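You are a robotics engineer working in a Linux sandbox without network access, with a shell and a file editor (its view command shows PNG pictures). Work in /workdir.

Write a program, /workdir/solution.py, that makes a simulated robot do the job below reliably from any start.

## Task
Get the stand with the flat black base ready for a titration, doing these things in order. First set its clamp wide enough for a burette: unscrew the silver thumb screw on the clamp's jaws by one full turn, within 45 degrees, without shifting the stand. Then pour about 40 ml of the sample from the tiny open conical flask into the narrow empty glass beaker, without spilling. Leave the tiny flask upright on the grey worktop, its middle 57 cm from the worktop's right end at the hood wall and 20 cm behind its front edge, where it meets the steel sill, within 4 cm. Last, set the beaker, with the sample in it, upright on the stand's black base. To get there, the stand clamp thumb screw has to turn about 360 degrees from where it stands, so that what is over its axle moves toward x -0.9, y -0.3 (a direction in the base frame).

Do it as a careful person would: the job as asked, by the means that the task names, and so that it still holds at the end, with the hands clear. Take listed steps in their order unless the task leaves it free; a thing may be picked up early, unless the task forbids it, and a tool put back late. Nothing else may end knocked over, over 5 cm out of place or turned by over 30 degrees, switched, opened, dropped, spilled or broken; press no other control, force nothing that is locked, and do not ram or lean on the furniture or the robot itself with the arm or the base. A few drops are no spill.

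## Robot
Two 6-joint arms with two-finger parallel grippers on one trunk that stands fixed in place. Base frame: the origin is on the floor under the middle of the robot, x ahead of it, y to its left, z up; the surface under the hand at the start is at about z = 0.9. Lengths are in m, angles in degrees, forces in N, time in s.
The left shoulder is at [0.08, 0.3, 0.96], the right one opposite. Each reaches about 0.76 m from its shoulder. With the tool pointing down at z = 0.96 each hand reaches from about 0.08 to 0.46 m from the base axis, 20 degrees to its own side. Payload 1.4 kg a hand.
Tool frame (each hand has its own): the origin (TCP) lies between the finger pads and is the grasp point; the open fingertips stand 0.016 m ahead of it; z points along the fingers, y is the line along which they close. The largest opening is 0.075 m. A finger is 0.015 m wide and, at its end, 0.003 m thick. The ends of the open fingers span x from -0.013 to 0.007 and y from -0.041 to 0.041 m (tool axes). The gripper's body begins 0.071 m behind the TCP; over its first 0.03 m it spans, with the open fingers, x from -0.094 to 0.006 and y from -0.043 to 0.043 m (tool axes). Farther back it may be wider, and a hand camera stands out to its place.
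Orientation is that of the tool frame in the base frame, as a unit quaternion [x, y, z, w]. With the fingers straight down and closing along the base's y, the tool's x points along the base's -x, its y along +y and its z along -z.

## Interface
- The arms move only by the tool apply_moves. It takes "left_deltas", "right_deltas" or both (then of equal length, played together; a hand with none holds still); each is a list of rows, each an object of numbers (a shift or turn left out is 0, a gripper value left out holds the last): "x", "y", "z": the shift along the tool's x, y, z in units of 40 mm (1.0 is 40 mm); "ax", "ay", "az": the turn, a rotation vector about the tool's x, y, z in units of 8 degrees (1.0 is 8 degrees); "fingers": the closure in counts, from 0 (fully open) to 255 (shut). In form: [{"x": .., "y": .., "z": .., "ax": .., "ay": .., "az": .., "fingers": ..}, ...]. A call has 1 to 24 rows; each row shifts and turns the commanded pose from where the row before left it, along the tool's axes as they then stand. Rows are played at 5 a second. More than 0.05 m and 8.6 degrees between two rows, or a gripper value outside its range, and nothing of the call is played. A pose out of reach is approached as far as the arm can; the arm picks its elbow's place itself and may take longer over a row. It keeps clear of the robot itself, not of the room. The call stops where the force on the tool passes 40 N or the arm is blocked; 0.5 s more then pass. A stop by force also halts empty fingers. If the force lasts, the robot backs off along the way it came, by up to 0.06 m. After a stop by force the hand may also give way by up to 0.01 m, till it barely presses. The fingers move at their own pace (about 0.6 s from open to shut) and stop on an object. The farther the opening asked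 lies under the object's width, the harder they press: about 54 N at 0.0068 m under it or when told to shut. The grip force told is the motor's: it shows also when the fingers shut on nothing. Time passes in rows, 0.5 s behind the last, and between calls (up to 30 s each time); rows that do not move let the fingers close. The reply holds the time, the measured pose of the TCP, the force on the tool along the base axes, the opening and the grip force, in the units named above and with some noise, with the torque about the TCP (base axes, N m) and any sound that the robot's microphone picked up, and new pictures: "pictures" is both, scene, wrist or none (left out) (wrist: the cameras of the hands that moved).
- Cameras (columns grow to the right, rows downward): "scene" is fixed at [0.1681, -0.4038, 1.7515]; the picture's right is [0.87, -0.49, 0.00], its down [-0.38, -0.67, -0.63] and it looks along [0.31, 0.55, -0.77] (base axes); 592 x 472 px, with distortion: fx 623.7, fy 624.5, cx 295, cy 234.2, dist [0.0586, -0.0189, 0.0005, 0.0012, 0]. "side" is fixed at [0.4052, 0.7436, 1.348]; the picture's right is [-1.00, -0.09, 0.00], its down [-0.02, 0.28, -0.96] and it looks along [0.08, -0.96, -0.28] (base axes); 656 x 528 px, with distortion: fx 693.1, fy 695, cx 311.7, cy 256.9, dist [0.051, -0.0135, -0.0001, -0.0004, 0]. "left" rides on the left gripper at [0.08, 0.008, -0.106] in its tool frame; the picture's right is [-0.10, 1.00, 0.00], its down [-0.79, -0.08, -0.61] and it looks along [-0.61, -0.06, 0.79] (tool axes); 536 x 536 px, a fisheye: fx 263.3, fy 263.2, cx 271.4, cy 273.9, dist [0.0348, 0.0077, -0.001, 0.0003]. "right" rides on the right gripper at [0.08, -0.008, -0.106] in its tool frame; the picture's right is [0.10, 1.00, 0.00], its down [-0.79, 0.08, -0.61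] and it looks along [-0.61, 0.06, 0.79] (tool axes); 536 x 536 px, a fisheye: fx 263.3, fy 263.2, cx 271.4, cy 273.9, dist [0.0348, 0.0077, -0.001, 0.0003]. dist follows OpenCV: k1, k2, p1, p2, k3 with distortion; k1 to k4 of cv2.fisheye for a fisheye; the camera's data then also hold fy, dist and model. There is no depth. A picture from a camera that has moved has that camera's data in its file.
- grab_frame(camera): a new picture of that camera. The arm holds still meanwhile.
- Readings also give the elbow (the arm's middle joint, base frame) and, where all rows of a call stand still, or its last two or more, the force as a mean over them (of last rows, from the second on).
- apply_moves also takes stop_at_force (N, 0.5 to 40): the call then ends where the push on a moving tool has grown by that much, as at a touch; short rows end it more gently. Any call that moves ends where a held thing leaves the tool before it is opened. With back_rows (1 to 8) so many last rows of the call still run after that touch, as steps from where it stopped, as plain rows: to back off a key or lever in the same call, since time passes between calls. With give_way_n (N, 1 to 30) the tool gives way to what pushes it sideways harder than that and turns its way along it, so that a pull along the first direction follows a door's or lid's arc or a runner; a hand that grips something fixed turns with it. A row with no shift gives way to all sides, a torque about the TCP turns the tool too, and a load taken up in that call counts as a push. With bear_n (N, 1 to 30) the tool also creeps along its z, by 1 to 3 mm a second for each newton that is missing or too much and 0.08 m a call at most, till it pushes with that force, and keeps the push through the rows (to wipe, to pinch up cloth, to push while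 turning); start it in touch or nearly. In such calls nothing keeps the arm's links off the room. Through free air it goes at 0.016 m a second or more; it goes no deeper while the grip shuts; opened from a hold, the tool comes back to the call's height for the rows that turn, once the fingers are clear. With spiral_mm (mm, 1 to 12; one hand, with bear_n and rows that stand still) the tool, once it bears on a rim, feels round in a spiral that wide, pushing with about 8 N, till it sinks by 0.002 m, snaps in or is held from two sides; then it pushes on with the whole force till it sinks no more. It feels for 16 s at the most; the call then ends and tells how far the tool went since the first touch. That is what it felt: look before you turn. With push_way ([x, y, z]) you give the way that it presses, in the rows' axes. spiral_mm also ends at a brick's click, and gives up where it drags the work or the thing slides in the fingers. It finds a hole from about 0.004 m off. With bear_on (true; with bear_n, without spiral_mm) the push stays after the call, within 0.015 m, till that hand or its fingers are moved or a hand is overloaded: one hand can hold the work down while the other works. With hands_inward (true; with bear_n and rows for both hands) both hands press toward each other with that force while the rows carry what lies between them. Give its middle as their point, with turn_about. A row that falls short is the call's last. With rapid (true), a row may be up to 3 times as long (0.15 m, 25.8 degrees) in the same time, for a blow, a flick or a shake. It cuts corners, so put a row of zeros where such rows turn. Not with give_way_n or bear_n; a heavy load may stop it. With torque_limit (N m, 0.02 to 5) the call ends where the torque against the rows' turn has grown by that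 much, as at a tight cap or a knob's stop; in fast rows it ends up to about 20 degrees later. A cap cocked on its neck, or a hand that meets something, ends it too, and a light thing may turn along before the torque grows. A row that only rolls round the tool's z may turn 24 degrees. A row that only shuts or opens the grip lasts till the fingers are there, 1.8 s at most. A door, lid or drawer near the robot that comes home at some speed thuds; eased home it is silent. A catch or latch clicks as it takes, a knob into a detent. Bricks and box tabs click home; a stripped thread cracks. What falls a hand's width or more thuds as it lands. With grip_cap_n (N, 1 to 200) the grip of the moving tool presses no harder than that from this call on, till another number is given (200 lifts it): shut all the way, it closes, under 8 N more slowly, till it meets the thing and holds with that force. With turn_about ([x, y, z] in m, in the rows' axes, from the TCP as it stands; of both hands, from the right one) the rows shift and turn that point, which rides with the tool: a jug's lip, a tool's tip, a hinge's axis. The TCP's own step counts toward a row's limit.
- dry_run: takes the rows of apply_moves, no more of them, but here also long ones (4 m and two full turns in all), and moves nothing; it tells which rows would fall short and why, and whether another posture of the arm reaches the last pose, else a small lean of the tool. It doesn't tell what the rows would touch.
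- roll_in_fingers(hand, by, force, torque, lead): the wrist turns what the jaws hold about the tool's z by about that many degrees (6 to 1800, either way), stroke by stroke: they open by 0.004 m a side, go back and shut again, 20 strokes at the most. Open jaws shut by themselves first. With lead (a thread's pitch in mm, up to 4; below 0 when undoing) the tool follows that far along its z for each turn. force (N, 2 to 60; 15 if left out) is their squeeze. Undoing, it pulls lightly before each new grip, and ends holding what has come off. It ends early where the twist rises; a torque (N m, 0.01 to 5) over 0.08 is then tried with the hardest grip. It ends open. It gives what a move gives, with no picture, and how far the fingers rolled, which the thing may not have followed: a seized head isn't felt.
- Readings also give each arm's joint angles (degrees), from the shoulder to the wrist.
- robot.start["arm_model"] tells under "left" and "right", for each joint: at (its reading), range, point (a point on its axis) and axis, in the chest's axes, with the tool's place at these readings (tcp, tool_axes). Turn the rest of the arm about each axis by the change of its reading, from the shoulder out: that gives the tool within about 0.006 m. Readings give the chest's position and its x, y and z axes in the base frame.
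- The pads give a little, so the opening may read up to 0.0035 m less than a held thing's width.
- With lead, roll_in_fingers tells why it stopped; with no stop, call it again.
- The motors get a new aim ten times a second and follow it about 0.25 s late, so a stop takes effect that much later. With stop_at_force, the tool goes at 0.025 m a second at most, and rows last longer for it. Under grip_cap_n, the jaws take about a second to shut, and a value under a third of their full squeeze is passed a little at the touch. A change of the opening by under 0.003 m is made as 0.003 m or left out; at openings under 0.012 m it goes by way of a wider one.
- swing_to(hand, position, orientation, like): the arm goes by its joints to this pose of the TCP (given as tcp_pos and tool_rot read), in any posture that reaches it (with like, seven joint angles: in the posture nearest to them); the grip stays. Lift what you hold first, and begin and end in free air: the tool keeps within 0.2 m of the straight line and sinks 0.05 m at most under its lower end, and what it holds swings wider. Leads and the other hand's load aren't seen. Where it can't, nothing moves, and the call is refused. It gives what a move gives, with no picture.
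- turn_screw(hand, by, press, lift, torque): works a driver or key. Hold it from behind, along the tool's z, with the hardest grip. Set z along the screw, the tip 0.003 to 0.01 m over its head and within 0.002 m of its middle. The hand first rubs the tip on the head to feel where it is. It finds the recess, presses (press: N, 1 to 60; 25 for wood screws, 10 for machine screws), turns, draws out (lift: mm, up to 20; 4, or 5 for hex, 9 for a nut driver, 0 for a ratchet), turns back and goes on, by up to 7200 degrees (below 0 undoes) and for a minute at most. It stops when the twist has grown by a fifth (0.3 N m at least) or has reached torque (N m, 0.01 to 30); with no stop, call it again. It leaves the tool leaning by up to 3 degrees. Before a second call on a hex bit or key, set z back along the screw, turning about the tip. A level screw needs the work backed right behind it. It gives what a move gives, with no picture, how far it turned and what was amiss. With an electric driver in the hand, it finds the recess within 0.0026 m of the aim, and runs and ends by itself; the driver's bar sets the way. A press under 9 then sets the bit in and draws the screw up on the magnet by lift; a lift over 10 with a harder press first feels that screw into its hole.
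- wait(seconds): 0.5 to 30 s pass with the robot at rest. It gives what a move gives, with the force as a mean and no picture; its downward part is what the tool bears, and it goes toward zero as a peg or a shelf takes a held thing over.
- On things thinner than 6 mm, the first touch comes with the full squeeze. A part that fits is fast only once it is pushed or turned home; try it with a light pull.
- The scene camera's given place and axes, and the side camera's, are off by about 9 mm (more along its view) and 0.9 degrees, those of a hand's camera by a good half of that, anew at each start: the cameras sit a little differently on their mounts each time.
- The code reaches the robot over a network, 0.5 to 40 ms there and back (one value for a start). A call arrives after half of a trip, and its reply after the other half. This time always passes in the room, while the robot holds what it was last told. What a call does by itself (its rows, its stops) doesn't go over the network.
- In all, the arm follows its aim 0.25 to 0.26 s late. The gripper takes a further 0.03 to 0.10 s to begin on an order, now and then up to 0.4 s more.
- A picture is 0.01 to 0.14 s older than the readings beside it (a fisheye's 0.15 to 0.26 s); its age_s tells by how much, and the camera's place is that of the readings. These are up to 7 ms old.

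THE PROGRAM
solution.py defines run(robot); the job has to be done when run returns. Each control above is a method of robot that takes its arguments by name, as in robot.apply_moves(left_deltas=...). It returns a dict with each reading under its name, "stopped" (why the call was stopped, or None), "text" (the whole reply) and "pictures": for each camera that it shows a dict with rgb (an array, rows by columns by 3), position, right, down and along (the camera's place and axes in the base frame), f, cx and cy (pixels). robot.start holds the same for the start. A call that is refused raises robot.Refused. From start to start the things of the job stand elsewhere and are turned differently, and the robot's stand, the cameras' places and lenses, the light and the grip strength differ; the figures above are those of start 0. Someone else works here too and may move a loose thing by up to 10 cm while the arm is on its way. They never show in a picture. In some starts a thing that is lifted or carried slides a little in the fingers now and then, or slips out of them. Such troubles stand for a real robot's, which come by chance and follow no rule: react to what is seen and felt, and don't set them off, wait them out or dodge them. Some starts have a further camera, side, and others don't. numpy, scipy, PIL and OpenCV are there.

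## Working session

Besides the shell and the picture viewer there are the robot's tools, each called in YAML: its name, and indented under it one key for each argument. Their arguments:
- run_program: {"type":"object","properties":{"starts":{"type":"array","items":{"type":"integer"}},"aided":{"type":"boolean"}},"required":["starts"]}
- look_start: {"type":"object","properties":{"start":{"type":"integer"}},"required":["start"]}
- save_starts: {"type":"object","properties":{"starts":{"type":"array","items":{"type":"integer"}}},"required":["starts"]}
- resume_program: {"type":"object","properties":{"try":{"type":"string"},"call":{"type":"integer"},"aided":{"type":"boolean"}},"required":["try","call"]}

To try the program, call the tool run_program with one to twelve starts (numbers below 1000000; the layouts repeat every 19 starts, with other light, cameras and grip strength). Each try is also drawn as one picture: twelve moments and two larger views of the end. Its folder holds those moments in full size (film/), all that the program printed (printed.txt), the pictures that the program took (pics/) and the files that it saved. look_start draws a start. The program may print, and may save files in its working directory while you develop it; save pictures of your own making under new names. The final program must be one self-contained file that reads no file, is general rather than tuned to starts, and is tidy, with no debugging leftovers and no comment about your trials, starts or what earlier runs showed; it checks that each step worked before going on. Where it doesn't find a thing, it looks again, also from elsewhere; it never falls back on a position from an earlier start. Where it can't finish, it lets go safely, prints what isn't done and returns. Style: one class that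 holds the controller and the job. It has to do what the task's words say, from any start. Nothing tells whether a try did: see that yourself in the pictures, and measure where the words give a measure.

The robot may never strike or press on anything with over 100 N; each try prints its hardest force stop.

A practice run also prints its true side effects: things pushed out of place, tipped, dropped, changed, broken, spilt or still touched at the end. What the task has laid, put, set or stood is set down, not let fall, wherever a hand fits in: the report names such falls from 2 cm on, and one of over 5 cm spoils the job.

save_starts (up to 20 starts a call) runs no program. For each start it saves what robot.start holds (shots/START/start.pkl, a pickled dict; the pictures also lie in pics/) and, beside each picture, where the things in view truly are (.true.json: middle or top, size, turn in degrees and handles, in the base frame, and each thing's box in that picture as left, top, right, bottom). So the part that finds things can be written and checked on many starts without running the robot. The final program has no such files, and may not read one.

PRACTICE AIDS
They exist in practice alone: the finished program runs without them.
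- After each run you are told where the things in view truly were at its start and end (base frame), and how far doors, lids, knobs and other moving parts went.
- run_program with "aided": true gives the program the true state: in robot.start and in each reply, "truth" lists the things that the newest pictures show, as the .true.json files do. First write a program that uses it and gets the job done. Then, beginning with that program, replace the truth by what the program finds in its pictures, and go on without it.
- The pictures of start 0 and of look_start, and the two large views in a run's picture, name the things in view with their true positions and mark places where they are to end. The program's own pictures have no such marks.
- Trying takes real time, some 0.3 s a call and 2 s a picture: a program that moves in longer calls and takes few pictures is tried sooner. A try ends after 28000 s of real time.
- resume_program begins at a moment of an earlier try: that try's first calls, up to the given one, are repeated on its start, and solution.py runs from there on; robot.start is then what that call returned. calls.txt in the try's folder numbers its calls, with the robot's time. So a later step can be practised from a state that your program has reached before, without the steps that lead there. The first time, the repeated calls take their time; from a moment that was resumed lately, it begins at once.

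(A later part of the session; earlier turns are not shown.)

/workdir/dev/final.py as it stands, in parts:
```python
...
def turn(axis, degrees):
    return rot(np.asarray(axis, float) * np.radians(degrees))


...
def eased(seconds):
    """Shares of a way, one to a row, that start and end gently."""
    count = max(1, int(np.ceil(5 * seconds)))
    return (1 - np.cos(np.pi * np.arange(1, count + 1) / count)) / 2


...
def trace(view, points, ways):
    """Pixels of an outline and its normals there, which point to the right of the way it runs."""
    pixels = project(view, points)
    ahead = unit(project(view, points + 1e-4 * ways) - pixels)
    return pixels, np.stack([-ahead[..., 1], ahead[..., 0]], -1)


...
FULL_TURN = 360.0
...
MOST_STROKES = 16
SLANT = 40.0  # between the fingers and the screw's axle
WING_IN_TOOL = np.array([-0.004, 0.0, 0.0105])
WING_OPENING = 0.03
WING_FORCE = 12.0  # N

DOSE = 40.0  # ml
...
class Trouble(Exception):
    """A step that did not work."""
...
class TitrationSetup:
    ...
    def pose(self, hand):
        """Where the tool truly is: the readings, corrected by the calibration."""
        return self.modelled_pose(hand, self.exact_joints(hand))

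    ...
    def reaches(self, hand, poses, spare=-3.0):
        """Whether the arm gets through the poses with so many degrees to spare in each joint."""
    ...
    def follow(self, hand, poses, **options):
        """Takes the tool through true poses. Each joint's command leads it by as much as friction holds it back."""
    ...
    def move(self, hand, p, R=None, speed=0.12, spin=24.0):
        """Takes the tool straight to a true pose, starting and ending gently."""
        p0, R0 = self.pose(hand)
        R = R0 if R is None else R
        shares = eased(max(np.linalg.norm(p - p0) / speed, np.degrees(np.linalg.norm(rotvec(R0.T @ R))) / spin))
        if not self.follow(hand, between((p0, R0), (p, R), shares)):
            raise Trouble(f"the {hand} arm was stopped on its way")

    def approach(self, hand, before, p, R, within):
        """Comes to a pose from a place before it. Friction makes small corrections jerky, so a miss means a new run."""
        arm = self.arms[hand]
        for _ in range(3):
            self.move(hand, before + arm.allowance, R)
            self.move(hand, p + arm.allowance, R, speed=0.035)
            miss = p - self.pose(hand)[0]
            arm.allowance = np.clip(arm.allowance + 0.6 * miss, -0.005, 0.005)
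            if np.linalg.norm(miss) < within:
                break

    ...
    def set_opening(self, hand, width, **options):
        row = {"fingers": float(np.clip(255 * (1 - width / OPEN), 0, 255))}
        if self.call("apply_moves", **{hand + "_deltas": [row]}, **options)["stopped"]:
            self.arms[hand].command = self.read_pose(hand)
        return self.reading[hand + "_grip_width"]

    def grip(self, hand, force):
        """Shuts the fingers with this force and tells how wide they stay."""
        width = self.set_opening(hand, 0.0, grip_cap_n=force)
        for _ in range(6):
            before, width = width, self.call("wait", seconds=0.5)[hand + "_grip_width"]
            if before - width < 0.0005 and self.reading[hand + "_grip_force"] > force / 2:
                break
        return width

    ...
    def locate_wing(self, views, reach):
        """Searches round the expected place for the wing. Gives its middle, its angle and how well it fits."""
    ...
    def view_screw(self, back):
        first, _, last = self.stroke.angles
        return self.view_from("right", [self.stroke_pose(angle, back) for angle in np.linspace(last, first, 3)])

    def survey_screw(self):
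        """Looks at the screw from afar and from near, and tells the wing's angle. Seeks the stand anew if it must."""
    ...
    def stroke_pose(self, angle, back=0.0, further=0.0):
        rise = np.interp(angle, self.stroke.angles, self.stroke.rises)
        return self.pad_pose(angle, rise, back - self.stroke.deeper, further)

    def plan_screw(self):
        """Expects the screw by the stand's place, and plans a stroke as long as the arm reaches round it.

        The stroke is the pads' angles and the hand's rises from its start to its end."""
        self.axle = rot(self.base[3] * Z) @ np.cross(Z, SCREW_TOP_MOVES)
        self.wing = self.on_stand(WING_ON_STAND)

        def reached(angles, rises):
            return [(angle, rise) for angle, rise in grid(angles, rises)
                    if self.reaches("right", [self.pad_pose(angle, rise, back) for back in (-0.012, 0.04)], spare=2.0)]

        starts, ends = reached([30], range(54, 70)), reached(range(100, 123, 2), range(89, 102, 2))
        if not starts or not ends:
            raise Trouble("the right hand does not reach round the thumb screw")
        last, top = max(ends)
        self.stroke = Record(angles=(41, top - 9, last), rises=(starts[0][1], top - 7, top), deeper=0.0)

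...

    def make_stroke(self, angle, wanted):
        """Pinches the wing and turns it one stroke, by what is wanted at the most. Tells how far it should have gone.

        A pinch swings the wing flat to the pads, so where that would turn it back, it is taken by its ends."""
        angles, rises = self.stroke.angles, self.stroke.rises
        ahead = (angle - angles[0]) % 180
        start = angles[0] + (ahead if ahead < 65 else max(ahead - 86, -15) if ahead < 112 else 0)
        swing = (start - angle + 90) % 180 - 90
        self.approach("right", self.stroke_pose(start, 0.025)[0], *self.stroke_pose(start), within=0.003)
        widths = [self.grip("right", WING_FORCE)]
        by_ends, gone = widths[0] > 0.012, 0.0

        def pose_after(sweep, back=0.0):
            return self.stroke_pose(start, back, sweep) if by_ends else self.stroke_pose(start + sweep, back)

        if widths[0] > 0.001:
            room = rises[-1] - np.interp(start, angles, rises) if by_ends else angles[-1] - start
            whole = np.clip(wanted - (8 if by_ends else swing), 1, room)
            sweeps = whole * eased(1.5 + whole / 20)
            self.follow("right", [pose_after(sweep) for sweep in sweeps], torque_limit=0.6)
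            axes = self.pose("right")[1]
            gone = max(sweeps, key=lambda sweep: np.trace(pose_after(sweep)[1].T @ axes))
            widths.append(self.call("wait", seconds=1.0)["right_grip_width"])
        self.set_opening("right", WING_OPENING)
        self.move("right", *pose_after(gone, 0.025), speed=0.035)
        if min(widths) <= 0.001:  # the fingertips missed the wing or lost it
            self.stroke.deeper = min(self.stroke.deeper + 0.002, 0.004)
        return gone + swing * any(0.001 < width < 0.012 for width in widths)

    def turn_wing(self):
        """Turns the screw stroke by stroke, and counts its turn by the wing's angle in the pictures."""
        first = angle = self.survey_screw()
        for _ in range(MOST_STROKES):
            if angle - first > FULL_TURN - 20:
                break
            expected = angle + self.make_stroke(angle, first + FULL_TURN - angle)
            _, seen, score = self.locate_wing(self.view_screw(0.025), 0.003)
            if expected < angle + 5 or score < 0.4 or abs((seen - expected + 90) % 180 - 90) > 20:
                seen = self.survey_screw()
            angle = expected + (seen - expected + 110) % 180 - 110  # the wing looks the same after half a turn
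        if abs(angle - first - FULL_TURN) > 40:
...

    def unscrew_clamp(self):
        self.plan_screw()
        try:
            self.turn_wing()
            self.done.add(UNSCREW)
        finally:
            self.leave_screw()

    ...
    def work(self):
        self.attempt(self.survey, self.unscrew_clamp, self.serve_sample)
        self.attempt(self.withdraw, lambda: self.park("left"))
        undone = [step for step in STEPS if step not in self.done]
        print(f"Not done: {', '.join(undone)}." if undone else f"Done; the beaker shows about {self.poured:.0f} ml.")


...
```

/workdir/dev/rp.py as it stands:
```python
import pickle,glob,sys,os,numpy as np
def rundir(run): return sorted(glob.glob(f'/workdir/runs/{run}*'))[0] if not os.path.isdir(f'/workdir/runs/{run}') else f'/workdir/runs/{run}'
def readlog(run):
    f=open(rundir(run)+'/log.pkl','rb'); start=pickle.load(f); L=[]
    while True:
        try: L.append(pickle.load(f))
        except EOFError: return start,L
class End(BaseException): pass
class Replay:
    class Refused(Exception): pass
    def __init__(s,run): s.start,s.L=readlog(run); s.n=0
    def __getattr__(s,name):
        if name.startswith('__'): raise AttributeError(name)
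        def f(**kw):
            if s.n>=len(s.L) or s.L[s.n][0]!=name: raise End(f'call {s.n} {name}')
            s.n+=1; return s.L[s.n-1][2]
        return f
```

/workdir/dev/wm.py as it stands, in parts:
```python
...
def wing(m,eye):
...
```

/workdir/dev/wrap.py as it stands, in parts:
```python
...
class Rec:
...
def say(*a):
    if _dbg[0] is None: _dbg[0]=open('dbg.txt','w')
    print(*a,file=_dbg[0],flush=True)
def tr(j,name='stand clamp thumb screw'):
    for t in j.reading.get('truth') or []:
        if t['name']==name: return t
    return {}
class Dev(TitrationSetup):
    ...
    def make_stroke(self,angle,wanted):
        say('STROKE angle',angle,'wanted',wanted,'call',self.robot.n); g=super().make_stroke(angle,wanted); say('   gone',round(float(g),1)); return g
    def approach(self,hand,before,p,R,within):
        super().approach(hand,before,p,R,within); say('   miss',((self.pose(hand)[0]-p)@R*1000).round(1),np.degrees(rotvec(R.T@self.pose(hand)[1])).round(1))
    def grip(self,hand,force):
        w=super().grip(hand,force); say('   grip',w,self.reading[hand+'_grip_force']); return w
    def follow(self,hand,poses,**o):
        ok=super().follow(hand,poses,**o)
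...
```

```bash
cd /workdir/dev; cp final.py v23/final27.py; python3 - <<'E'
s=open('final.py').read()
def rep(a,b):
    global s
    assert s.count(a)==1,(a,s.count(a)); s=s.replace(a,b)
rep('''    def grip(self, hand, force):
        """Shuts the fingers with this force and tells how wide they stay."""
        width = self.set_opening(hand, 0.0, grip_cap_n=force)
''','''    def grip(self, hand, force, narrowest=0.0):
        """Shuts the fingers with this force and tells how wide they stay."""
        width = self.set_opening(hand, narrowest, grip_cap_n=force)
''')
rep('''            if before - width < 0.0005 and self.reading[hand + "_grip_force"] > force / 2:
''','''            if before - width < 0.0005 and (self.reading[hand + "_grip_force"] > force / 2 or width < narrowest + 0.001):
''')
rep('''WING_OPENING = 0.03
''','''WING_OPENING = 0.03
WING_SHORT = 0.0175  # an opening a little under the wing's length
''')
a=s.index('    def make_stroke('); b=s.index('    def unscrew_clamp(')
s=s[:a]+'''    def make_stroke(self, angle, wanted):
        """Pinches the wing and turns it one stroke, by what is wanted at the most. Tells how far it should have gone.

        A pinch swings the wing flat to the pads. Where that might turn it back, it is taken by its ends, and the
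        fingers stay so wide that it cannot swing a quarter turn."""
        angles, rises = self.stroke.angles, self.stroke.rises
        ahead = (angle - angles[0]) % 180
        start = angles[0] + ahead if ahead < 65 else np.clip(angles[0] + ahead - 90, LOWEST_PADS, angles[0])
        swing = (start - angle + 90) % 180 - 90
        self.approach("right", self.stroke_pose(start, 0.025)[0], *self.stroke_pose(start), within=0.003)
        by_ends = self.grip("right", WING_FORCE, WING_SHORT) > WING_SHORT + 0.0015
        flat = not by_ends and abs(swing) < 70 and self.grip("right", WING_FORCE) > 0.001
        gone = 0.0

        def pose_after(sweep, back=0.0):
            return self.stroke_pose(start + sweep, back) if flat else self.stroke_pose(start, back, sweep)

        if flat or by_ends:
            room = angles[-1] - start if flat else rises[-1] - np.interp(start, angles, rises)
            whole = np.clip(wanted - (swing if flat else 8), 1, room)
            sweeps = whole * eased(1.5 + whole / 20)
            self.follow("right", [pose_after(sweep) for sweep in sweeps], torque_limit=0.6)
            axes = self.pose("right")[1]
            gone = max(sweeps, key=lambda sweep: np.trace(pose_after(sweep)[1].T @ axes))
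            self.call("wait", seconds=1.0)
        self.set_opening("right", WING_OPENING)
        self.move("right", *pose_after(gone, 0.025), speed=0.035)
        return gone + swing * flat

    def turn_wing(self):
        """Turns the screw stroke by stroke, and counts its turn by the wing's angle in the pictures."""
        first = angle = self.survey_screw()
        for _ in range(MOST_STROKES):
            if angle - first > FULL_TURN - 20:
                break
            expected = angle + self.make_stroke(angle, first + FULL_TURN - angle)
            _, seen, score = self.locate_wing(self.view_screw(0.025), 0.003)
            if expected < angle + 5 or score < 0.4 or abs((seen - expected + 90) % 180 - 90) > 20:
                seen = self.survey_screw()
            before, angle = angle, expected + (seen - expected + 110) % 180 - 110  # it looks the same after half a turn
            if abs(angle - before) < 10:
                self.stroke.deeper = min(self.stroke.deeper + 0.002, 0.004)
        if abs(angle - first - FULL_TURN) > 40:
            raise Trouble(f"the thumb screw has turned by {angle - first:.0f} degrees")

'''+s[b:]
rep('''SLANT = 40.0''','''LOWEST_PADS = 30.0  # the pads' angle round the axle at which a stroke starts at the earliest
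SLANT = 40.0''')
rep('reached([30], range(54, 70))','reached([LOWEST_PADS], range(54, 70))')
open('final.py','w').write(s)
w=open('wrap.py').read()
w=w.replace('''    def grip(self,hand,force):
        w=super().grip(hand,force); say('   grip',w,self.reading[hand+'_grip_force']); return w
''','''    def grip(self,hand,force,n=0.0):
        w=super().grip(hand,force,n); say('   grip',n,w,self.reading[hand+'_grip_force']); return w
    ins=False
    def call(self,control,**a):
        r=super().call(control,**a)
        if self.ins:
            p,R=self.pose('right'); 
            say('      %3d %-11s true %s w %.1f wing-in-tool %s F %s T %s %s'%(self.robot.n,control,tr(self).get('now'),r['right_grip_width']*1000,((self.wing-p)@R*1000-WING_IN_TOOL*1000).round(1),np.round(r['right_contact_force']),np.round(r['right_ft_torque'],1),r['stopped'] or ''))
        return r
''')
w=w.replace("g=super().make_stroke(angle,wanted);","self.ins=True; g=super().make_stroke(angle,wanted); self.ins=False;")
open('wrap.py','w').write(w)
E
cat final.py wrap.py > ../solution.py
```

```text
(no output)
```

run_program:
  starts: [225,223,221,224]
  aided: true

```text
start 225: the program ran to its end; ended at 312 s after 189 calls; force stops 0; side effects: none; picture: runs/029_start225/film.png
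truly, at the start (base frame, m): stand clamp thumb screw middle [0.607, -0.092, 1.11], turned to 0.0 degrees (shut 0.0, open 720.0); tiny conical flask middle [0.55, 0.151, 0.953], turned 49.0 degrees; narrow beaker middle [0.545, 0.05, 0.941], turned -84.0 degrees; hood worktop middle [0.775, 0.905, 0.885], turned -90.0 degrees; retort stand base top [0.567, -0.087, 0.919], turned -90.0 degrees; spare hose middle [0.477, -0.26, 0.892]; heat knob middle [0.479, 0.335, 0.966], turned to 0.0 degrees (shut 0.0, open 270.0); stir knob middle [0.479, 0.24, 0.966], turned to 90.0 degrees (shut 0.0, open 270.0); pliers middle [0.521, -0.341, 0.907], turned 173.0 degrees; pliers handle middle [0.507, -0.368, 0.907], turned to -0.0 degrees (shut 0.0, open 24.0); hotplate power switch middle [0.549, 0.208, 0.929], turned to 11.0 degrees (shut -11.0, open 11.0); hotplate stirrer middle [0.563, 0.288, 1.15], turned -90.0 degrees; white wipe middle [0.542, -0.436, 0.901], its own corners [[0.486, -0.409, 0.901], [0.489, -0.409, 0.902], [0.598, -0.412, 0.902], [0.595, -0.412, 0.901]], 55% lying open; cold water valve middle [0.33, -0.501, 1.135], turned to 180.0 degrees (shut 0.0, open 180.0); filter flask middle [0.63, -0.321, 0.975], turned -90.0 degrees; vacuum hose middle [0.366, -0.581, 0.706]
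truly, at the end (base frame, m): stand clamp thumb screw middle [0.606, -0.092, 1.11], turned to 358.1 degrees (shut 0.0, open 720.0); tiny conical flask middle [0.55, 0.151, 0.953], turned 49.0 degrees; narrow beaker middle [0.545, 0.05, 0.941], turned -84.0 degrees; hood worktop middle [0.775, 0.905, 0.885], turned -90.0 degrees; retort stand base top [0.567, -0.088, 0.919], turned -90.0 degrees; cold water valve middle [0.33, -0.501, 1.135], turned to 180.0 degrees (shut 0.0, open 180.0); air valve middle [0.33, -0.501, 1.209], turned to -0.0 degrees (shut 0.0, open 180.0); pump plug middle [0.341, -0.505, 0.985], turned -117.0 degrees; nitrogen valve middle [0.33, -0.501, 1.279], turned to -0.0 degrees (shut 0.0, open 180.0); heat knob middle [0.479, 0.335, 0.966], turned to 0.0 degrees (shut 0.0, open 270.0); stir knob middle [0.479, 0.24, 0.966], turned to 90.0 degrees (shut 0.0, open 270.0); spare hose middle [0.477, -0.26, 0.892]; pliers handle middle [0.507, -0.368, 0.907], turned to -0.0 degrees (shut 0.0, open 24.0); pliers middle [0.521, -0.341, 0.907], turned 173.0 degrees; large flask middle [0.598, 0.29, 1.101], turned -104.0 degrees; thermometer middle [0.598, 0.286, 1.166], turned -135.0 degrees
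truly, parts that move: stand clamp thumb screw turns from 0 (shut) to 720 (open) degrees: 0 at the start, 0 to 358.1 on the way, 358.1 at the end; heat knob turns from 0 (shut) to 270 (open) degrees: 0 at the start, 0 to 0 on the way, 0 at the end; stir knob turns from 0 (shut) to 270 (open) degrees: 90 at the start, 90 to 90 on the way, 90 at the end; pliers handle turns from 0 (shut) to 24 (open) degrees: -0 at the start, -0 to -0 on the way, -0 at the end; hotplate power switch turns from -11 (shut) to 11 (open) degrees: 11 at the start, 11 to 11 on the way, 11 at the end; cold water valve turns from 0 (shut) to 180 (open) degrees: 180 at the start, 180 to 180 on the way, 180 at the end; air valve turns from 0 (shut) to 180 (open) degrees: -0 at the start, -0 to -0 on the way, -0 at the end; nitrogen valve turns from 0 (shut) to 180 (open) degrees: -0 at the start, -0 to -0 on the way, -0 at the end
Not done: pouring the sample, placing the flask, placing the beaker.

start 223: the program ran to its end; ended at 241 s after 151 calls; force stops 0; side effects: none; picture: runs/029_start223/film.png
truly, at the start (base frame, m): stand clamp thumb screw middle [0.557, -0.192, 1.11], turned to 0.0 degrees (shut 0.0, open 720.0); tiny conical flask middle [0.48, 0.057, 0.953], turned 92.0 degrees; narrow beaker middle [0.507, -0.033, 0.941], turned -87.0 degrees; hood worktop middle [0.725, 0.805, 0.885], turned -90.0 degrees; retort stand base top [0.517, -0.187, 0.919], turned -90.0 degrees; heat knob middle [0.429, 0.235, 0.966], turned to 0.0 degrees (shut 0.0, open 270.0); pump plug middle [0.291, -0.605, 0.985], turned -117.0 degrees; cold water valve middle [0.28, -0.601, 1.135], turned to 180.0 degrees (shut 0.0, open 180.0); stir knob middle [0.429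, 0.14, 0.966], turned to 90.0 degrees (shut 0.0, open 270.0); air valve middle [0.28, -0.601, 1.209], turned to -0.0 degrees (shut 0.0, open 180.0); pliers handle middle [0.457, -0.468, 0.907], turned to -0.0 degrees (shut 0.0, open 24.0); spare hose middle [0.427, -0.36, 0.892]; pliers middle [0.471, -0.441, 0.907], turned 173.0 degrees; hotplate stirrer middle [0.513, 0.188, 1.15], turned -90.0 degrees; large flask middle [0.548, 0.19, 1.101], turned -104.0 degrees; nitrogen valve middle [0.28, -0.601, 1.279], turned to -0.0 degrees (shut 0.0, open 180.0)
truly, at the end (base frame, m): stand clamp thumb screw middle [0.557, -0.192, 1.11], turned to 350.8 degrees (shut 0.0, open 720.0); tiny conical flask middle [0.48, 0.057, 0.953], turned 92.0 degrees; narrow beaker middle [0.507, -0.033, 0.941], turned -87.0 degrees; hood worktop middle [0.725, 0.805, 0.885], turned -90.0 degrees; retort stand base top [0.517, -0.187, 0.919], turned -90.0 degrees; heat knob middle [0.429, 0.235, 0.966], turned to 0.0 degrees (shut 0.0, open 270.0); stand clamp jaw middle [0.527, -0.174, 1.109], turned to 0.1 degrees (shut 0.0, open 55.0); spare hose middle [0.427, -0.36, 0.892]; stir knob middle [0.429, 0.14, 0.966], turned to 90.0 degrees (shut 0.0, open 270.0); cold water valve middle [0.28, -0.601, 1.135], turned to 180.0 degrees (shut 0.0, open 180.0); air valve middle [0.28, -0.601, 1.209], turned to -0.0 degrees (shut 0.0, open 180.0); pliers middle [0.471, -0.441, 0.907], turned 173.0 degrees; large flask middle [0.548, 0.19, 1.101], turned -104.0 degrees; pliers handle middle [0.457, -0.468, 0.907], turned to -0.0 degrees (shut 0.0, open 24.0); thermometer middle [0.548, 0.186, 1.166], turned -135.0 degrees; nitrogen valve middle [0.28, -0.601, 1.279], turned to -0.0 degrees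 (shut 0.0, open 180.0)
truly, parts that move: stand clamp thumb screw turns from 0 (shut) to 720 (open) degrees: 0 at the start, 0 to 350.8 on the way, 350.8 at the end; heat knob turns from 0 (shut) to 270 (open) degrees: 0 at the start, 0 to 0 on the way, 0 at the end; cold water valve turns from 0 (shut) to 180 (open) degrees: 180 at the start, 180 to 180 on the way, 180 at the end; stir knob turns from 0 (shut) to 270 (open) degrees: 90 at the start, 90 to 90 on the way, 90 at the end; air valve turns from 0 (shut) to 180 (open) degrees: -0 at the start, -0 to -0 on the way, -0 at the end; pliers handle turns from 0 (shut) to 24 (open) degrees: -0 at the start, -0 to -0 on the way, -0 at the end; nitrogen valve turns from 0 (shut) to 180 (open) degrees: -0 at the start, -0 to -0 on the way, -0 at the end; hotplate power switch turns from -11 (shut) to 11 (open) degrees: 11 at the start, 11 to 11 on the way, 11 at the end
Not done: pouring the sample, placing the flask, placing the beaker.

start 221: the program ran to its end; ended at 241 s after 153 calls; force stops 0; side effects: none; picture: runs/029_start221/film.png
truly, at the start (base frame, m): stand clamp thumb screw middle [0.557, -0.192, 1.11], turned to 0.0 degrees (shut 0.0, open 720.0); tiny conical flask middle [0.481, 0.047, 0.953], turned -179.0 degrees; narrow beaker middle [0.462, -0.045, 0.941], turned 104.0 degrees; hood worktop middle [0.725, 0.805, 0.885], turned -90.0 degrees; retort stand base top [0.517, -0.187, 0.919], turned -90.0 degrees; heat knob middle [0.429, 0.235, 0.966], turned to 0.0 degrees (shut 0.0, open 270.0); pump plug middle [0.291, -0.605, 0.985], turned -117.0 degrees; cold water valve middle [0.28, -0.601, 1.135], turned to 180.0 degrees (shut 0.0, open 180.0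); stir knob middle [0.429, 0.14, 0.966], turned to 90.0 degrees (shut 0.0, open 270.0); air valve middle [0.28, -0.601, 1.209], turned to -0.0 degrees (shut 0.0, open 180.0); pliers handle middle [0.457, -0.468, 0.907], turned to -0.0 degrees (shut 0.0, open 24.0); hotplate stirrer middle [0.513, 0.188, 1.15], turned -90.0 degrees; spare hose middle [0.427, -0.36, 0.892]; pliers middle [0.471, -0.441, 0.907], turned 173.0 degrees; large flask middle [0.548, 0.19, 1.101], turned -104.0 degrees; nitrogen valve middle [0.28, -0.601, 1.279], turned to -0.0 degrees (shut 0.0, open 180.0)
truly, at the end (base frame, m): stand clamp thumb screw middle [0.557, -0.192, 1.11], turned to 355.1 degrees (shut 0.0, open 720.0); tiny conical flask middle [0.481, 0.047, 0.953], turned -179.0 degrees; narrow beaker middle [0.462, -0.045, 0.941], turned 104.0 degrees; hood worktop middle [0.725, 0.805, 0.885], turned -90.0 degrees; retort stand base top [0.517, -0.187, 0.919], turned -90.0 degrees; heat knob middle [0.429, 0.235, 0.966], turned to 0.0 degrees (shut 0.0, open 270.0); stir knob middle [0.429, 0.14, 0.966], turned to 90.0 degrees (shut 0.0, open 270.0); cold water valve middle [0.28, -0.601, 1.135], turned to 180.0 degrees (shut 0.0, open 180.0); spare hose middle [0.427, -0.36, 0.892]; air valve middle [0.28, -0.601, 1.209], turned to -0.0 degrees (shut 0.0, open 180.0); stand clamp jaw middle [0.527, -0.175, 1.109], turned to 0.1 degrees (shut 0.0, open 55.0); large flask middle [0.548, 0.19, 1.101], turned -104.0 degrees; thermometer middle [0.548, 0.186, 1.166], turned -135.0 degrees; nitrogen valve middle [0.28, -0.601, 1.279], turned to -0.0 degrees (shut 0.0, open 180.0); hotplate stirrer middle [0.513, 0.188, 1.15], turned -90.0 degrees; pump plug middle [0.291,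 -0.605, 0.985], turned -117.0 degrees
truly, parts that move: stand clamp thumb screw turns from 0 (shut) to 720 (open) degrees: 0 at the start, 0 to 355.1 on the way, 355.1 at the end; heat knob turns from 0 (shut) to 270 (open) degrees: 0 at the start, 0 to 0 on the way, 0 at the end; cold water valve turns from 0 (shut) to 180 (open) degrees: 180 at the start, 180 to 180 on the way, 180 at the end; stir knob turns from 0 (shut) to 270 (open) degrees: 90 at the start, 90 to 90 on the way, 90 at the end; air valve turns from 0 (shut) to 180 (open) degrees: -0 at the start, -0 to -0 on the way, -0 at the end; pliers handle turns from 0 (shut) to 24 (open) degrees: -0 at the start, -0 to -0 on the way, -0 at the end; nitrogen valve turns from 0 (shut) to 180 (open) degrees: -0 at the start, -0 to -0 on the way, -0 at the end; hotplate power switch turns from -11 (shut) to 11 (open) degrees: 11 at the start, 11 to 11 on the way, 11 at the end
Not done: pouring the sample, placing the flask, placing the beaker.

start 224: the program ran to its end; ended at 237 s after 151 calls; force stops 0; side effects: none; picture: runs/029_start224/film.png
truly, at the start (base frame, m): stand clamp thumb screw middle [0.557, -0.092, 1.11], turned to 0.0 degrees (shut 0.0, open 720.0); tiny conical flask middle [0.531, 0.153, 0.953], turned 106.0 degrees; narrow beaker middle [0.433, 0.092, 0.941], turned 78.0 degrees; hood worktop middle [0.725, 0.905, 0.885], turned -90.0 degrees; retort stand base top [0.517, -0.087, 0.919], turned -90.0 degrees; heat knob middle [0.429, 0.335, 0.966], turned to 0.0 degrees (shut 0.0, open 270.0); pliers middle [0.471, -0.341, 0.907], turned 173.0 degrees; spare hose middle [0.427, -0.26, 0.892]; stir knob middle [0.429, 0.24, 0.966], turned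 to 90.0 degrees (shut 0.0, open 270.0); pliers handle middle [0.457, -0.368, 0.907], turned to -0.0 degrees (shut 0.0, open 24.0); funnel adaptor middle [0.58, -0.329, 1.059], turned -90.0 degrees; filter flask middle [0.58, -0.321, 0.975], turned -90.0 degrees; funnel clamp middle [0.58, -0.366, 1.09], turned -90.0 degrees; white wipe middle [0.492, -0.436, 0.901], its own corners [[0.436, -0.409, 0.901], [0.439, -0.409, 0.902], [0.548, -0.412, 0.902], [0.545, -0.412, 0.901]], 55% lying open; filter funnel middle [0.58, -0.322, 1.167], turned -62.0 degrees; hotplate stirrer middle [0.513, 0.288, 1.15], turned -90.0 degrees
truly, at the end (base frame, m): stand clamp thumb screw middle [0.557, -0.092, 1.11], turned to 359.9 degrees (shut 0.0, open 720.0); tiny conical flask middle [0.531, 0.153, 0.953], turned 106.0 degrees; narrow beaker middle [0.433, 0.092, 0.941], turned 78.0 degrees; hood worktop middle [0.725, 0.905, 0.885], turned -90.0 degrees; retort stand base top [0.517, -0.087, 0.919], turned -90.0 degrees; cold water valve middle [0.28, -0.501, 1.135], turned to 180.0 degrees (shut 0.0, open 180.0); air valve middle [0.28, -0.501, 1.209], turned to -0.0 degrees (shut 0.0, open 180.0); heat knob middle [0.429, 0.335, 0.966], turned to 0.0 degrees (shut 0.0, open 270.0); stir knob middle [0.429, 0.24, 0.966], turned to 90.0 degrees (shut 0.0, open 270.0); pump plug middle [0.291, -0.505, 0.985], turned -117.0 degrees; nitrogen valve middle [0.28, -0.501, 1.279], turned to -0.0 degrees (shut 0.0, open 180.0); spare hose middle [0.427, -0.26, 0.892]; pliers middle [0.471, -0.341, 0.907], turned 173.0 degrees; pliers handle middle [0.457, -0.368, 0.907], turned to -0.0 degrees (shut 0.0, open 24.0); large flask middle [0.548, 0.29, 1.101], turned -104.0 degrees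; thermometer middle [0.548, 0.286, 1.166], turned -135.0 degrees
truly, parts that move: stand clamp thumb screw turns from 0 (shut) to 720 (open) degrees: 0 at the start, 0 to 359.9 on the way, 359.9 at the end; heat knob turns from 0 (shut) to 270 (open) degrees: 0 at the start, 0 to 0 on the way, 0 at the end; stir knob turns from 0 (shut) to 270 (open) degrees: 90 at the start, 90 to 90 on the way, 90 at the end; pliers handle turns from 0 (shut) to 24 (open) degrees: -0 at the start, -0 to -0 on the way, -0 at the end; cold water valve turns from 0 (shut) to 180 (open) degrees: 180 at the start, 180 to 180 on the way, 180 at the end; air valve turns from 0 (shut) to 180 (open) degrees: -0 at the start, -0 to -0 on the way, -0 at the end; stand clamp jaw turns from 0 (shut) to 55 (open) degrees: 0.1 at the start, 0.1 to 0.1 on the way, 0.1 at the end; hotplate power switch turns from -11 (shut) to 11 (open) degrees: 11 at the start, 11 to 11 on the way, 11 at the end
Not done: pouring the sample, placing the flask, placing the beaker.
```

```bash
cd /workdir; cp dev/final.py solution.py; cut -c1-150 runs/029_start225/dbg.txt | grep -v " wait "; for s in 223 221 224; do echo == $s; grep -E "^wing|STROKE|grip|gone" runs/029_start$s/dbg.txt | cut -c1-70| tr '\n' ';'; echo; done
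```

```text
stroke namespace(angles=(41, np.int64(92), np.int64(122)), rises=(np.float64(59.0), np.int64(94), np.int64(101)), deeper=0.0)
wing 160 0.59 [ 1.  -1.5  0.5] true 0.0 [0.607, -0.092, 1.11]
STROKE angle 160 wanted 360.0 call 73
       74 apply_moves true 0.0 w 29.9 wing-in-tool [16.7 -8.5 18. ] F [ 0. -0. -0.] T [ 0.  0. -0.] 
       75 apply_moves true 0.0 w 29.9 wing-in-tool [0.6 0.9 0.6] F [-6. -1. -3.] T [0.  0.1 0.1] 
   miss [-0.6 -0.9 -0.6] [ 0.  -0.3 -0.2]
       76 apply_moves true 0.1 w 20.0 wing-in-tool [-0.8  0.9 -0.6] F [-0. -2.  1.] T [-0.1 -0.   0. ] 
   grip 0.0175 0.02 15.6
       78 apply_moves true 47.0 w 17.4 wing-in-tool [-2.   1.7  0.4] F [-0. -0.  0.] T [-0.  0. -0.] stopped in row 13 (right hand): the held thing le
   follow 18 False stopped in row 13 (right hand): the held thing left the tool; the commanded pose is now the measured one 0.0174 [-0.1, -0.5, 0.2] [
       80 apply_moves true 47.0 w 30.4 wing-in-tool [-1.8  1.7  0.2] F [ 2. -0.  1.] T [ 0.  0. -0.] 
       81 apply_moves true 51.6 w 30.4 wing-in-tool [15.  -9.7 17.1] F [ 4.  1. -0.] T [-0.  0. -0.] 
   gone 31.5
wing 35 0.52 [ 0.5 -0.5  1.5] true 51.6 [0.607, -0.092, 1.11]
wing 30 0.54 [1.5 2.  0. ] true 51.6 [0.607, -0.092, 1.11]
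STROKE angle 210.0 wanted 310.0 call 111
      112 apply_moves true 51.6 w 29.9 wing-in-tool [15.2 -5.5 18.4] F [-6. -1. -3.] T [0. 0. 0.] 
      113 apply_moves true 51.6 w 29.9 wing-in-tool [ 0.2 -0.2  1.5] F [-6. -1. -3.] T [0.  0.1 0. ] 
   miss [-0.1  0.2 -1.5] [-0.1 -0.3 -0. ]
      114 apply_moves true 51.6 w 17.9 wing-in-tool [-0.6  3.   0.9] F [-4. -1. -2.] T [ 0.  0. -0.] 
   grip 0.0175 0.0179 0.0
      116 apply_moves true 63.0 w 5.2 wing-in-tool [-3.6  0.9 -0.1] F [-2. -2.  1.] T [-0.  -0.2  0.2] 
   grip 0.0 0.0052 12.9
      118 apply_moves true 135.9 w 4.9 wing-in-tool [-7.4 -0.5  1.3] F [-2.  2.  1.] T [0.2 0.  0. ] 
      119 apply_moves true 140.2 w 5.2 wing-in-tool [-7.7 -0.9  1.7] F [-3.  1. -0.] T [ 0.1  0.2 -0.1] 
   follow 28 True None 0.0052 [-3.4, 0.9, -0.3] [ 7.4  0.9 -2. ]
      121 apply_moves true 140.2 w 30.4 wing-in-tool [-4.   0.8  0.5] F [-3. -0.  2.] T [ 0.   0.1 -0.1] 
      122 apply_moves true 140.2 w 30.4 wing-in-tool [16.4  7.4 18.2] F [ 4. -0. -1.] T [ 0.  0. -0.] 
   gone 91.7
wing 120 0.57 [-0.5  0.   0.5] true 140.2 [0.607, -0.092, 1.11]
STROKE angle 300.0 wanted 220.0 call 131
      132 apply_moves true 140.2 w 30.4 wing-in-tool [ 13.1 -11.1  17.9] F [-2. -1. -1.] T [0. 0. 0.] 
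      133 apply_moves true 139.1 w 30.4 wing-in-tool [ 1.  -1.4  0.3] F [ 4. -0.  2.] T [-0.   0.1  0. ] 
   miss [-1.   1.3 -0.3] [-0.2 -0.   0.2]
      134 apply_moves true 138.9 w 21.6 wing-in-tool [5.  9.2 0.3] F [2. 0. 2.] T [-0.1 -0.1  0.1] 
   grip 0.0175 0.0216 11.7
      136 apply_moves true 177.7 w 21.6 wing-in-tool [-4.1  1.   1.1] F [3. 2. 3.] T [-0.1  0.1  0.1] 
   follow 18 True None 0.0216 [3.2, 1.5, 3.3] [ 3.9 -0.9 -1.3]
      138 apply_moves true 177.7 w 29.6 wing-in-tool [-3.  -0.1  1. ] F [2. 1. 2.] T [ 0.   0.  -0.1] 
      139 apply_moves true 192.9 w 29.6 wing-in-tool [ 12.3 -13.9  18.1] F [ 4.  0. -1.] T [ 0.  -0.  -0.1] 
   gone 42.0
wing 175 0.53 [-1.  -1.5  0.5] true 192.9 [0.606, -0.092, 1.11]
STROKE angle 355.0 wanted 165.0 call 148
      149 apply_moves true 192.9 w 29.6 wing-in-tool [16.1 -2.7 19.2] F [-2. -1. -1.] T [0. 0. 0.] 
      150 apply_moves true 192.9 w 29.6 wing-in-tool [0.9 1.5 1. ] F [-4. -1. -1.] T [-0.  -0.   0.1] 
   miss [-0.8 -1.5 -1. ] [ 0.1 -0.4 -0.4]
      151 apply_moves true 195.8 w 17.7 wing-in-tool [-0.4  0.2  0.2] F [-2. -2. -0.] T [0. 0. 0.] stopped in row 1 (right hand): the held thing left 
   grip 0.0175 0.0177 5.4
      153 apply_moves true 240.8 w 6.0 wing-in-tool [-1.2 -0.1  0.7] F [ 2. -1.  1.] T [-0.1 -0.1  0.2] 
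   grip 0.0 0.006 13.3
      155 apply_moves true 316.6 w 5.2 wing-in-tool [-5.   0.3  0.5] F [-0. -1.  1.] T [0.2 0.  0. ] 
      156 apply_moves true 320.3 w 5.5 wing-in-tool [-5.9 -0.4  1.5] F [-3. -1.  2.] T [0.2 0.1 0. ] 
   follow 28 True None 0.0055 [-3.3, -1.2, 1.6] [ 5.6  0.4 -1.7]
      158 apply_moves true 320.5 w 29.4 wing-in-tool [-4.4  1.2  1.1] F [-2. -0.  1.] T [ 0.   0.1 -0. ] 
      159 apply_moves true 320.5 w 29.4 wing-in-tool [15.6  7.9 18.1] F [ 5.  0. -1.] T [ 0.  -0.  -0.1] 
   gone 126.7
wing 120 0.58 [-1.  -1.5  0.5] true 320.5 [0.606, -0.092, 1.11]
STROKE angle 480.0 wanted 40.0 call 168
      169 apply_moves true 320.5 w 29.4 wing-in-tool [ 11.7 -11.1  17.7] F [-5.  0. -2.] T [ 0. -0.  0.] 
      170 apply_moves true 318.4 w 29.4 wing-in-tool [ 1.4 -0.8  1.6] F [-2. -1.  1.] T [ 0.1 -0.   0.1] 
   miss [-1.4  0.8 -1.6] [ 0.2 -0.   0.3]
      171 apply_moves true 316.9 w 21.6 wing-in-tool [-1.4  2.  -0.3] F [8. 0. 6.] T [-0.   0.1 -0. ] 
   grip 0.0175 0.0216 12.3
      173 apply_moves true 348.1 w 21.6 wing-in-tool [-3.9  0.6  1.6] F [2. 1. 2.] T [-0.   0.1 -0.1] 
   follow 16 True None 0.0216 [1.9, 0.8, 1.9] [ 3.7 -0.5 -1.7]
      175 apply_moves true 348.2 w 29.6 wing-in-tool [-2.6 -1.1  1.4] F [-0. -0.  1.] T [ 0.  0. -0.] 
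      176 apply_moves true 358.1 w 29.6 wing-in-tool [14.1 -9.9 18.1] F [5. 1. 0.] T [ 0. -0. -0.] 
   gone 31.7
wing 160 0.58 [-1.  -2.5  0.5] true 358.1 [0.606, -0.092, 1.11]
== 223
wing 160 0.65 [ 0.5  0.5 -0.5] true 0.0 [0.557, -0.192, 1.11];STROKE angle 160 wanted 360.0 call 73;   grip 0.0175 0.0166 1.2;   grip 0.0 0.004 11.4;   gone 141.7;wing 120 0.63 [ 0.5 -1.   1. ] true 141.0 [0.557, -0.192, 1.11];STROKE angle 300.0 wanted 220.0 call 93;   grip 0.0175 0.0212 13.9;   gone 43.0;wing 175 0.64 [ 0.5 -1.   0.5] true 191.3 [0.557, -0.192, 1.11];STROKE angle 355.0 wanted 165.0 call 110;   grip 0.0175 0.018 0.1;   grip 0.0 0.0043 11.9;   gone 127.0;wing 125 0.6 [0.5 0.  1.5] true 321.9 [0.557, -0.192, 1.11];STROKE angle 485.0 wanted 35.0 call 130;   grip 0.0175 0.0209 14.1;   gone 27.0;wing 150 0.61 [ 0.5 -1.   0.5] true 350.8 [0.557, -0.192, 1.11];
== 221
wing 160 0.59 [ 2.   1.  -0.5] true 0.0 [0.557, -0.192, 1.11];STROKE angle 160 wanted 360.0 call 73;   grip 0.0175 0.0187 11.9;   grip 0.0 0.0187 11.8;   gone 141.7;wing 120 0.6 [0.  0.5 0.5] true 141.3 [0.557, -0.192, 1.11];STROKE angle 300.0 wanted 220.0 call 93;   grip 0.0175 0.0212 16.0;   gone 45.0;wing 175 0.59 [0. 0. 0.] true 190.8 [0.556, -0.192, 1.11];STROKE angle 355.0 wanted 165.0 call 112;   grip 0.0175 0.0185 0.0;   grip 0.0 0.0044 10.8;   gone 126.0;wing 120 0.58 [ 0.  -0.5  1. ] true 320.9 [0.557, -0.192, 1.11];STROKE angle 480.0 wanted 40.0 call 132;   grip 0.0175 0.0214 15.8;   gone 32.0;wing 155 0.54 [0. 0. 0.] true 355.1 [0.557, -0.192, 1.11];
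== 224
wing 160 0.68 [-2. -1.  1.] true 0.0 [0.557, -0.092, 1.11];STROKE angle 160 wanted 360.0 call 73;   grip 0.0175 0.016 1.1;   grip 0.0 0.0045 11.0;   gone 141.7;wing 120 0.61 [0.5 0.  0.5] true 140.6 [0.557, -0.092, 1.11];STROKE angle 300.0 wanted 220.0 call 93;   grip 0.0175 0.0215 14.4;   gone 47.0;wing 175 0.67 [0.5 0.  0.5] true 192.7 [0.557, -0.092, 1.11];STROKE angle 355.0 wanted 165.0 call 110;   grip 0.0175 0.0185 0.3;   grip 0.0 0.0045 11.2;   gone 126.7;wing 120 0.62 [ 0.  -0.5  1. ] true 320.4 [0.557, -0.092, 1.11];STROKE angle 480.0 wanted 40.0 call 130;   grip 0.0175 0.0215 14.4;   gone 32.0;wing 160 0.66 [ 1.  -1.   0.5] true 359.9 [0.557, -0.092, 1.11];
```

```bash
cd /workdir; grep -E "^ +(13[2-9]) " runs/029_start225/dbg.txt | cut -c1-120; cd dev; python3 - <<'E'
import rp,numpy as np
L=rp.readlog('029_start225')
for i in range(132,137):
    n,kw,r=L[i]; print(i,n,{k:(len(v) if isinstance(v,list) else v) for k,v in kw.items()},r['t'],r['right_tcp_pos'],r['right_joint angles'],r['text'][:100])
E
for s in 223 221 224; do echo == $s; grep -A1 -E "miss" ../runs/029_start$s/dbg.txt | cut -c1-90 | grep -v "^--"; done
```

```text
      132 apply_moves true 140.2 w 30.4 wing-in-tool [ 13.1 -11.1  17.9] F [-2. -1. -1.] T [0. 0. 0.] 
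      133 apply_moves true 139.1 w 30.4 wing-in-tool [ 1.  -1.4  0.3] F [ 4. -0.  2.] T [-0.   0.1  0. ] 
      134 apply_moves true 138.9 w 21.6 wing-in-tool [5.  9.2 0.3] F [2. 0. 2.] T [-0.1 -0.1  0.1] 
      135 wait        true 138.3 w 21.6 wing-in-tool [-0.9  4.  -1.5] F [-4. -1. -0.] T [ 0.  -0.1  0. ] 
      136 apply_moves true 177.7 w 21.6 wing-in-tool [-4.1  1.   1.1] F [3. 2. 3.] T [-0.1  0.1  0.1] 
      137 wait        true 177.7 w 21.6 wing-in-tool [-4.1  1.   1.1] F [3. 2. 2.] T [-0.   0.2  0. ] 
      138 apply_moves true 177.7 w 29.6 wing-in-tool [-3.  -0.1  1. ] F [2. 1. 2.] T [ 0.   0.  -0.1] 
      139 apply_moves true 192.9 w 29.6 wing-in-tool [ 12.3 -13.9  18.1] F [ 4.  0. -1.] T [ 0.  -0.  -0.1] 
== 223
   miss [ 0.7  0.7 -1.2] [-0.   0.   0.3]
       76 apply_moves true 15.5 w 16.6 wing-in-tool [-1.   1.4  1.7] F [-9.  4. -4.] T [ 0
   miss [-0.7 -1.2  0.2] [ 0.1 -0.2  0.1]
       96 apply_moves true 141.0 w 21.2 wing-in-tool [-2.   0.9 -1.5] F [-5.  2.  1.] T [ 
   miss [1.5 1.2 0.9] [ 0.  -0.   0.5]
      113 apply_moves true 191.6 w 18.0 wing-in-tool [-1.7  1.4 -0.8] F [1. 0. 2.] T [ 0. 
   miss [0.6 0.  0.1] [ 0.  -0.1  0. ]
      133 apply_moves true 321.9 w 20.9 wing-in-tool [-1.1  0.9 -0.4] F [-6.  2. -0.] T [ 
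== 221
   miss [ 0.7  0.1 -0.9] [ 0.2 -0.3 -0.2]
       76 apply_moves true 0.8 w 18.7 wing-in-tool [-5.3  1.2 -0.8] F [-9.  5.  0.] T [ 0.
   miss [-0.7 -1.3  0. ] [ 0.5 -0.3 -0.6]
       98 apply_moves true 144.3 w 21.2 wing-in-tool [-0.3  0.7 -0.4] F [-5.  0.  0.] T [0
   miss [1.2 2.3 0.4] [ 0.4 -0.2 -0.1]
      115 apply_moves true 204.3 w 15.3 wing-in-tool [-3.2  0.9 -0.3] F [-10.   5.  -6.] T
   miss [-2.  -1.7 -0.8] [ 0.6 -0.2 -0.5]
      135 apply_moves true 320.4 w 21.4 wing-in-tool [0.9 0.7 0.1] F [-5.  2. -0.] T [0. 0
== 224
   miss [ 0.  -0.7 -1.1] [-0.2  0.1 -0.1]
       76 apply_moves true 17.2 w 16.0 wing-in-tool [-0.7  0.9  0.7] F [ 2. -2.  1.] T [-0
   miss [-0.6 -0.8 -1. ] [0. 0. 0.]
       96 apply_moves true 140.5 w 21.5 wing-in-tool [0.6 0.1 0.6] F [-6. -0. -0.] T [ 0. 
   miss [0.3 1.4 0.2] [-0.2 -0.1  0.1]
      113 apply_moves true 193.3 w 18.5 wing-in-tool [-2.2  0.9 -2. ] F [-2. -0. -0.] T [-
   miss [-0.5 -1.6  1.1] [-0.1 -0.  -0.1]
      133 apply_moves true 320.5 w 21.5 wing-in-tool [ 0.4  0.2 -1.4] F [-8. -1.  0.] T [ Traceback (most recent call last):
  File "<stdin>", line 4, in <module>
IndexError: tuple index out of range
```

```bash
cd /workdir/dev; python3 - <<'E'
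s=open('final.py').read()
def rep(a,b):
    global s
    assert s.count(a)==1,(a,s.count(a)); s=s.replace(a,b)
rep('''(self.reading[hand + "_grip_force"] > force / 2 or width < narrowest + 0.001):''','''self.reading[hand + "_grip_force"] > force / 2:''')
a=s.index('    def make_stroke('); b=s.index('    def turn_wing(')
s=s[:a]+'''    def make_stroke(self, angle, wanted):
        """Pinches the wing and turns it one stroke, by what is wanted at the most. Tells how far it should have gone.

        A pinch swings the wing flat to the pads. Where it might swing either way, it is taken by its ends, and the
        fingers stay so wide that it cannot swing far."""
        angles, rises = self.stroke.angles, self.stroke.rises
        ahead = (angle - angles[0]) % 180
        by_ends = 65 < ahead < 113
        if by_ends:
            start = np.clip(angles[0] + ahead - 90, LOWEST_PADS, angles[0])
            swing, room, narrowest = 8, rises[-1] - rises[0], WING_SHORT
        else:
            start = angles[0] + ahead * (ahead <= 65)
            swing, room, narrowest = (start - angle) % 180, angles[-1] - start, 0.0

        def pose_after(sweep, back=0.0):
            return self.stroke_pose(start, back, sweep) if by_ends else self.stroke_pose(start + sweep, back)

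        self.approach("right", pose_after(0, 0.025)[0], *pose_after(0), within=0.003)
        held, gone = self.grip("right", WING_FORCE, narrowest) > narrowest + 0.0015, 0.0
        if held:
            whole = np.clip(wanted - swing, 1, max(room, 1))
            sweeps = whole * eased(1.5 + whole / 20)
            self.follow("right", [pose_after(sweep) for sweep in sweeps], torque_limit=0.6)
            axes = self.pose("right")[1]
            gone = max(sweeps, key=lambda sweep: np.trace(pose_after(sweep)[1].T @ axes))
            self.call("wait", seconds=1.0)
        self.set_opening("right", WING_OPENING)
        self.move("right", *pose_after(gone, 0.025), speed=0.035)
        return gone + swing * held

'''+s[b:]
open('final.py','w').write(s)
E
cat inj.py
```

```text
class Inj(Dev):
    n=0
    def unscrew_clamp(self):
        self.base=self.base+[-0.03,-0.03,0,0]; super().unscrew_clamp()
    def survey(self):
        say('SURVEY',self.reading['t']); super().survey()
    def survey_screw(self):
        a=super().survey_screw(); self.n+=1
        if self.n==1: self.wing=self.wing+0.008*(turn(self.axle,54)@Z)
        return a
def run(robot):
    Inj(Rec(robot)).work()
```

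```bash
cd /workdir/dev; python3 - <<'E'
s=open('final.py').read()
def rep(a,b):
    global s
    assert s.count(a)==1,(a,s.count(a)); s=s.replace(a,b)
rep('''            swing, room, narrowest = 8, rises[-1] - rises[0], WING_SHORT
        else:
            start = angles[0] + ahead * (ahead <= 65)
            swing, room, narrowest = (start - angle) % 180, angles[-1] - start, 0.0
''','''            swing, room, narrowest = 10, rises[-1] - rises[0], WING_SHORT
        else:
            start, swing = (min(angles[0] + ahead, angles[-1] - 5), 0) if ahead <= 65 else (angles[0], 180 - ahead)
            room, narrowest = angles[-1] - start, 0.0
''')
rep("np.clip(wanted - swing, 1, max(room, 1))","np.clip(wanted - swing, 1, room)")
rep('''        for _ in range(3):
            self.move(hand, before + arm.allowance, R)
''','''        for _ in range(3):
            if not self.reaches(hand, [(before + arm.allowance, R), (p + arm.allowance, R)]):
                arm.allowance = np.zeros(3)
            self.move(hand, before + arm.allowance, R)
''')
open('final.py','w').write(s)
E
cat > inj2.py <<'E'


# stress: each stroke is aimed off by a random few mm and degrees, so that end-on pinches collapse
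class Inj(Dev):
    rng=np.random.default_rng()
    def make_stroke(self,angle,wanted):
        w=self.wing.copy(); d=self.rng.normal(size=3)*0.002; a=self.rng.uniform(-1,1)*(22 if 65<(angle-41)%180<113 else 8)
        self.wing=w+d; say('INJ',(d*1000).round(1),round(a),'count error',round(angle-160-(tr(self).get('now') or 0)))
        global LOWEST_PADS
        g=super().make_stroke(angle,wanted) if not 65<(angle-41)%180<113 else self.odd(angle,wanted,a)
        self.wing=w; return g
    def odd(self,angle,wanted,a):
        sp=self.stroke_pose
        def off(an,back=0.0,further=0.0): return sp(an+max(a,-4),back,further)
        self.stroke_pose=off
        try: return super().make_stroke(angle,wanted)
        finally: del self.stroke_pose
def run(robot):
    Inj(Rec(robot)).work()
E
cat final.py wrap.py inj2.py > ../solution.py; python3 -c "import ast;ast.parse(open('../solution.py').read())"
```

```text
(no output)
```

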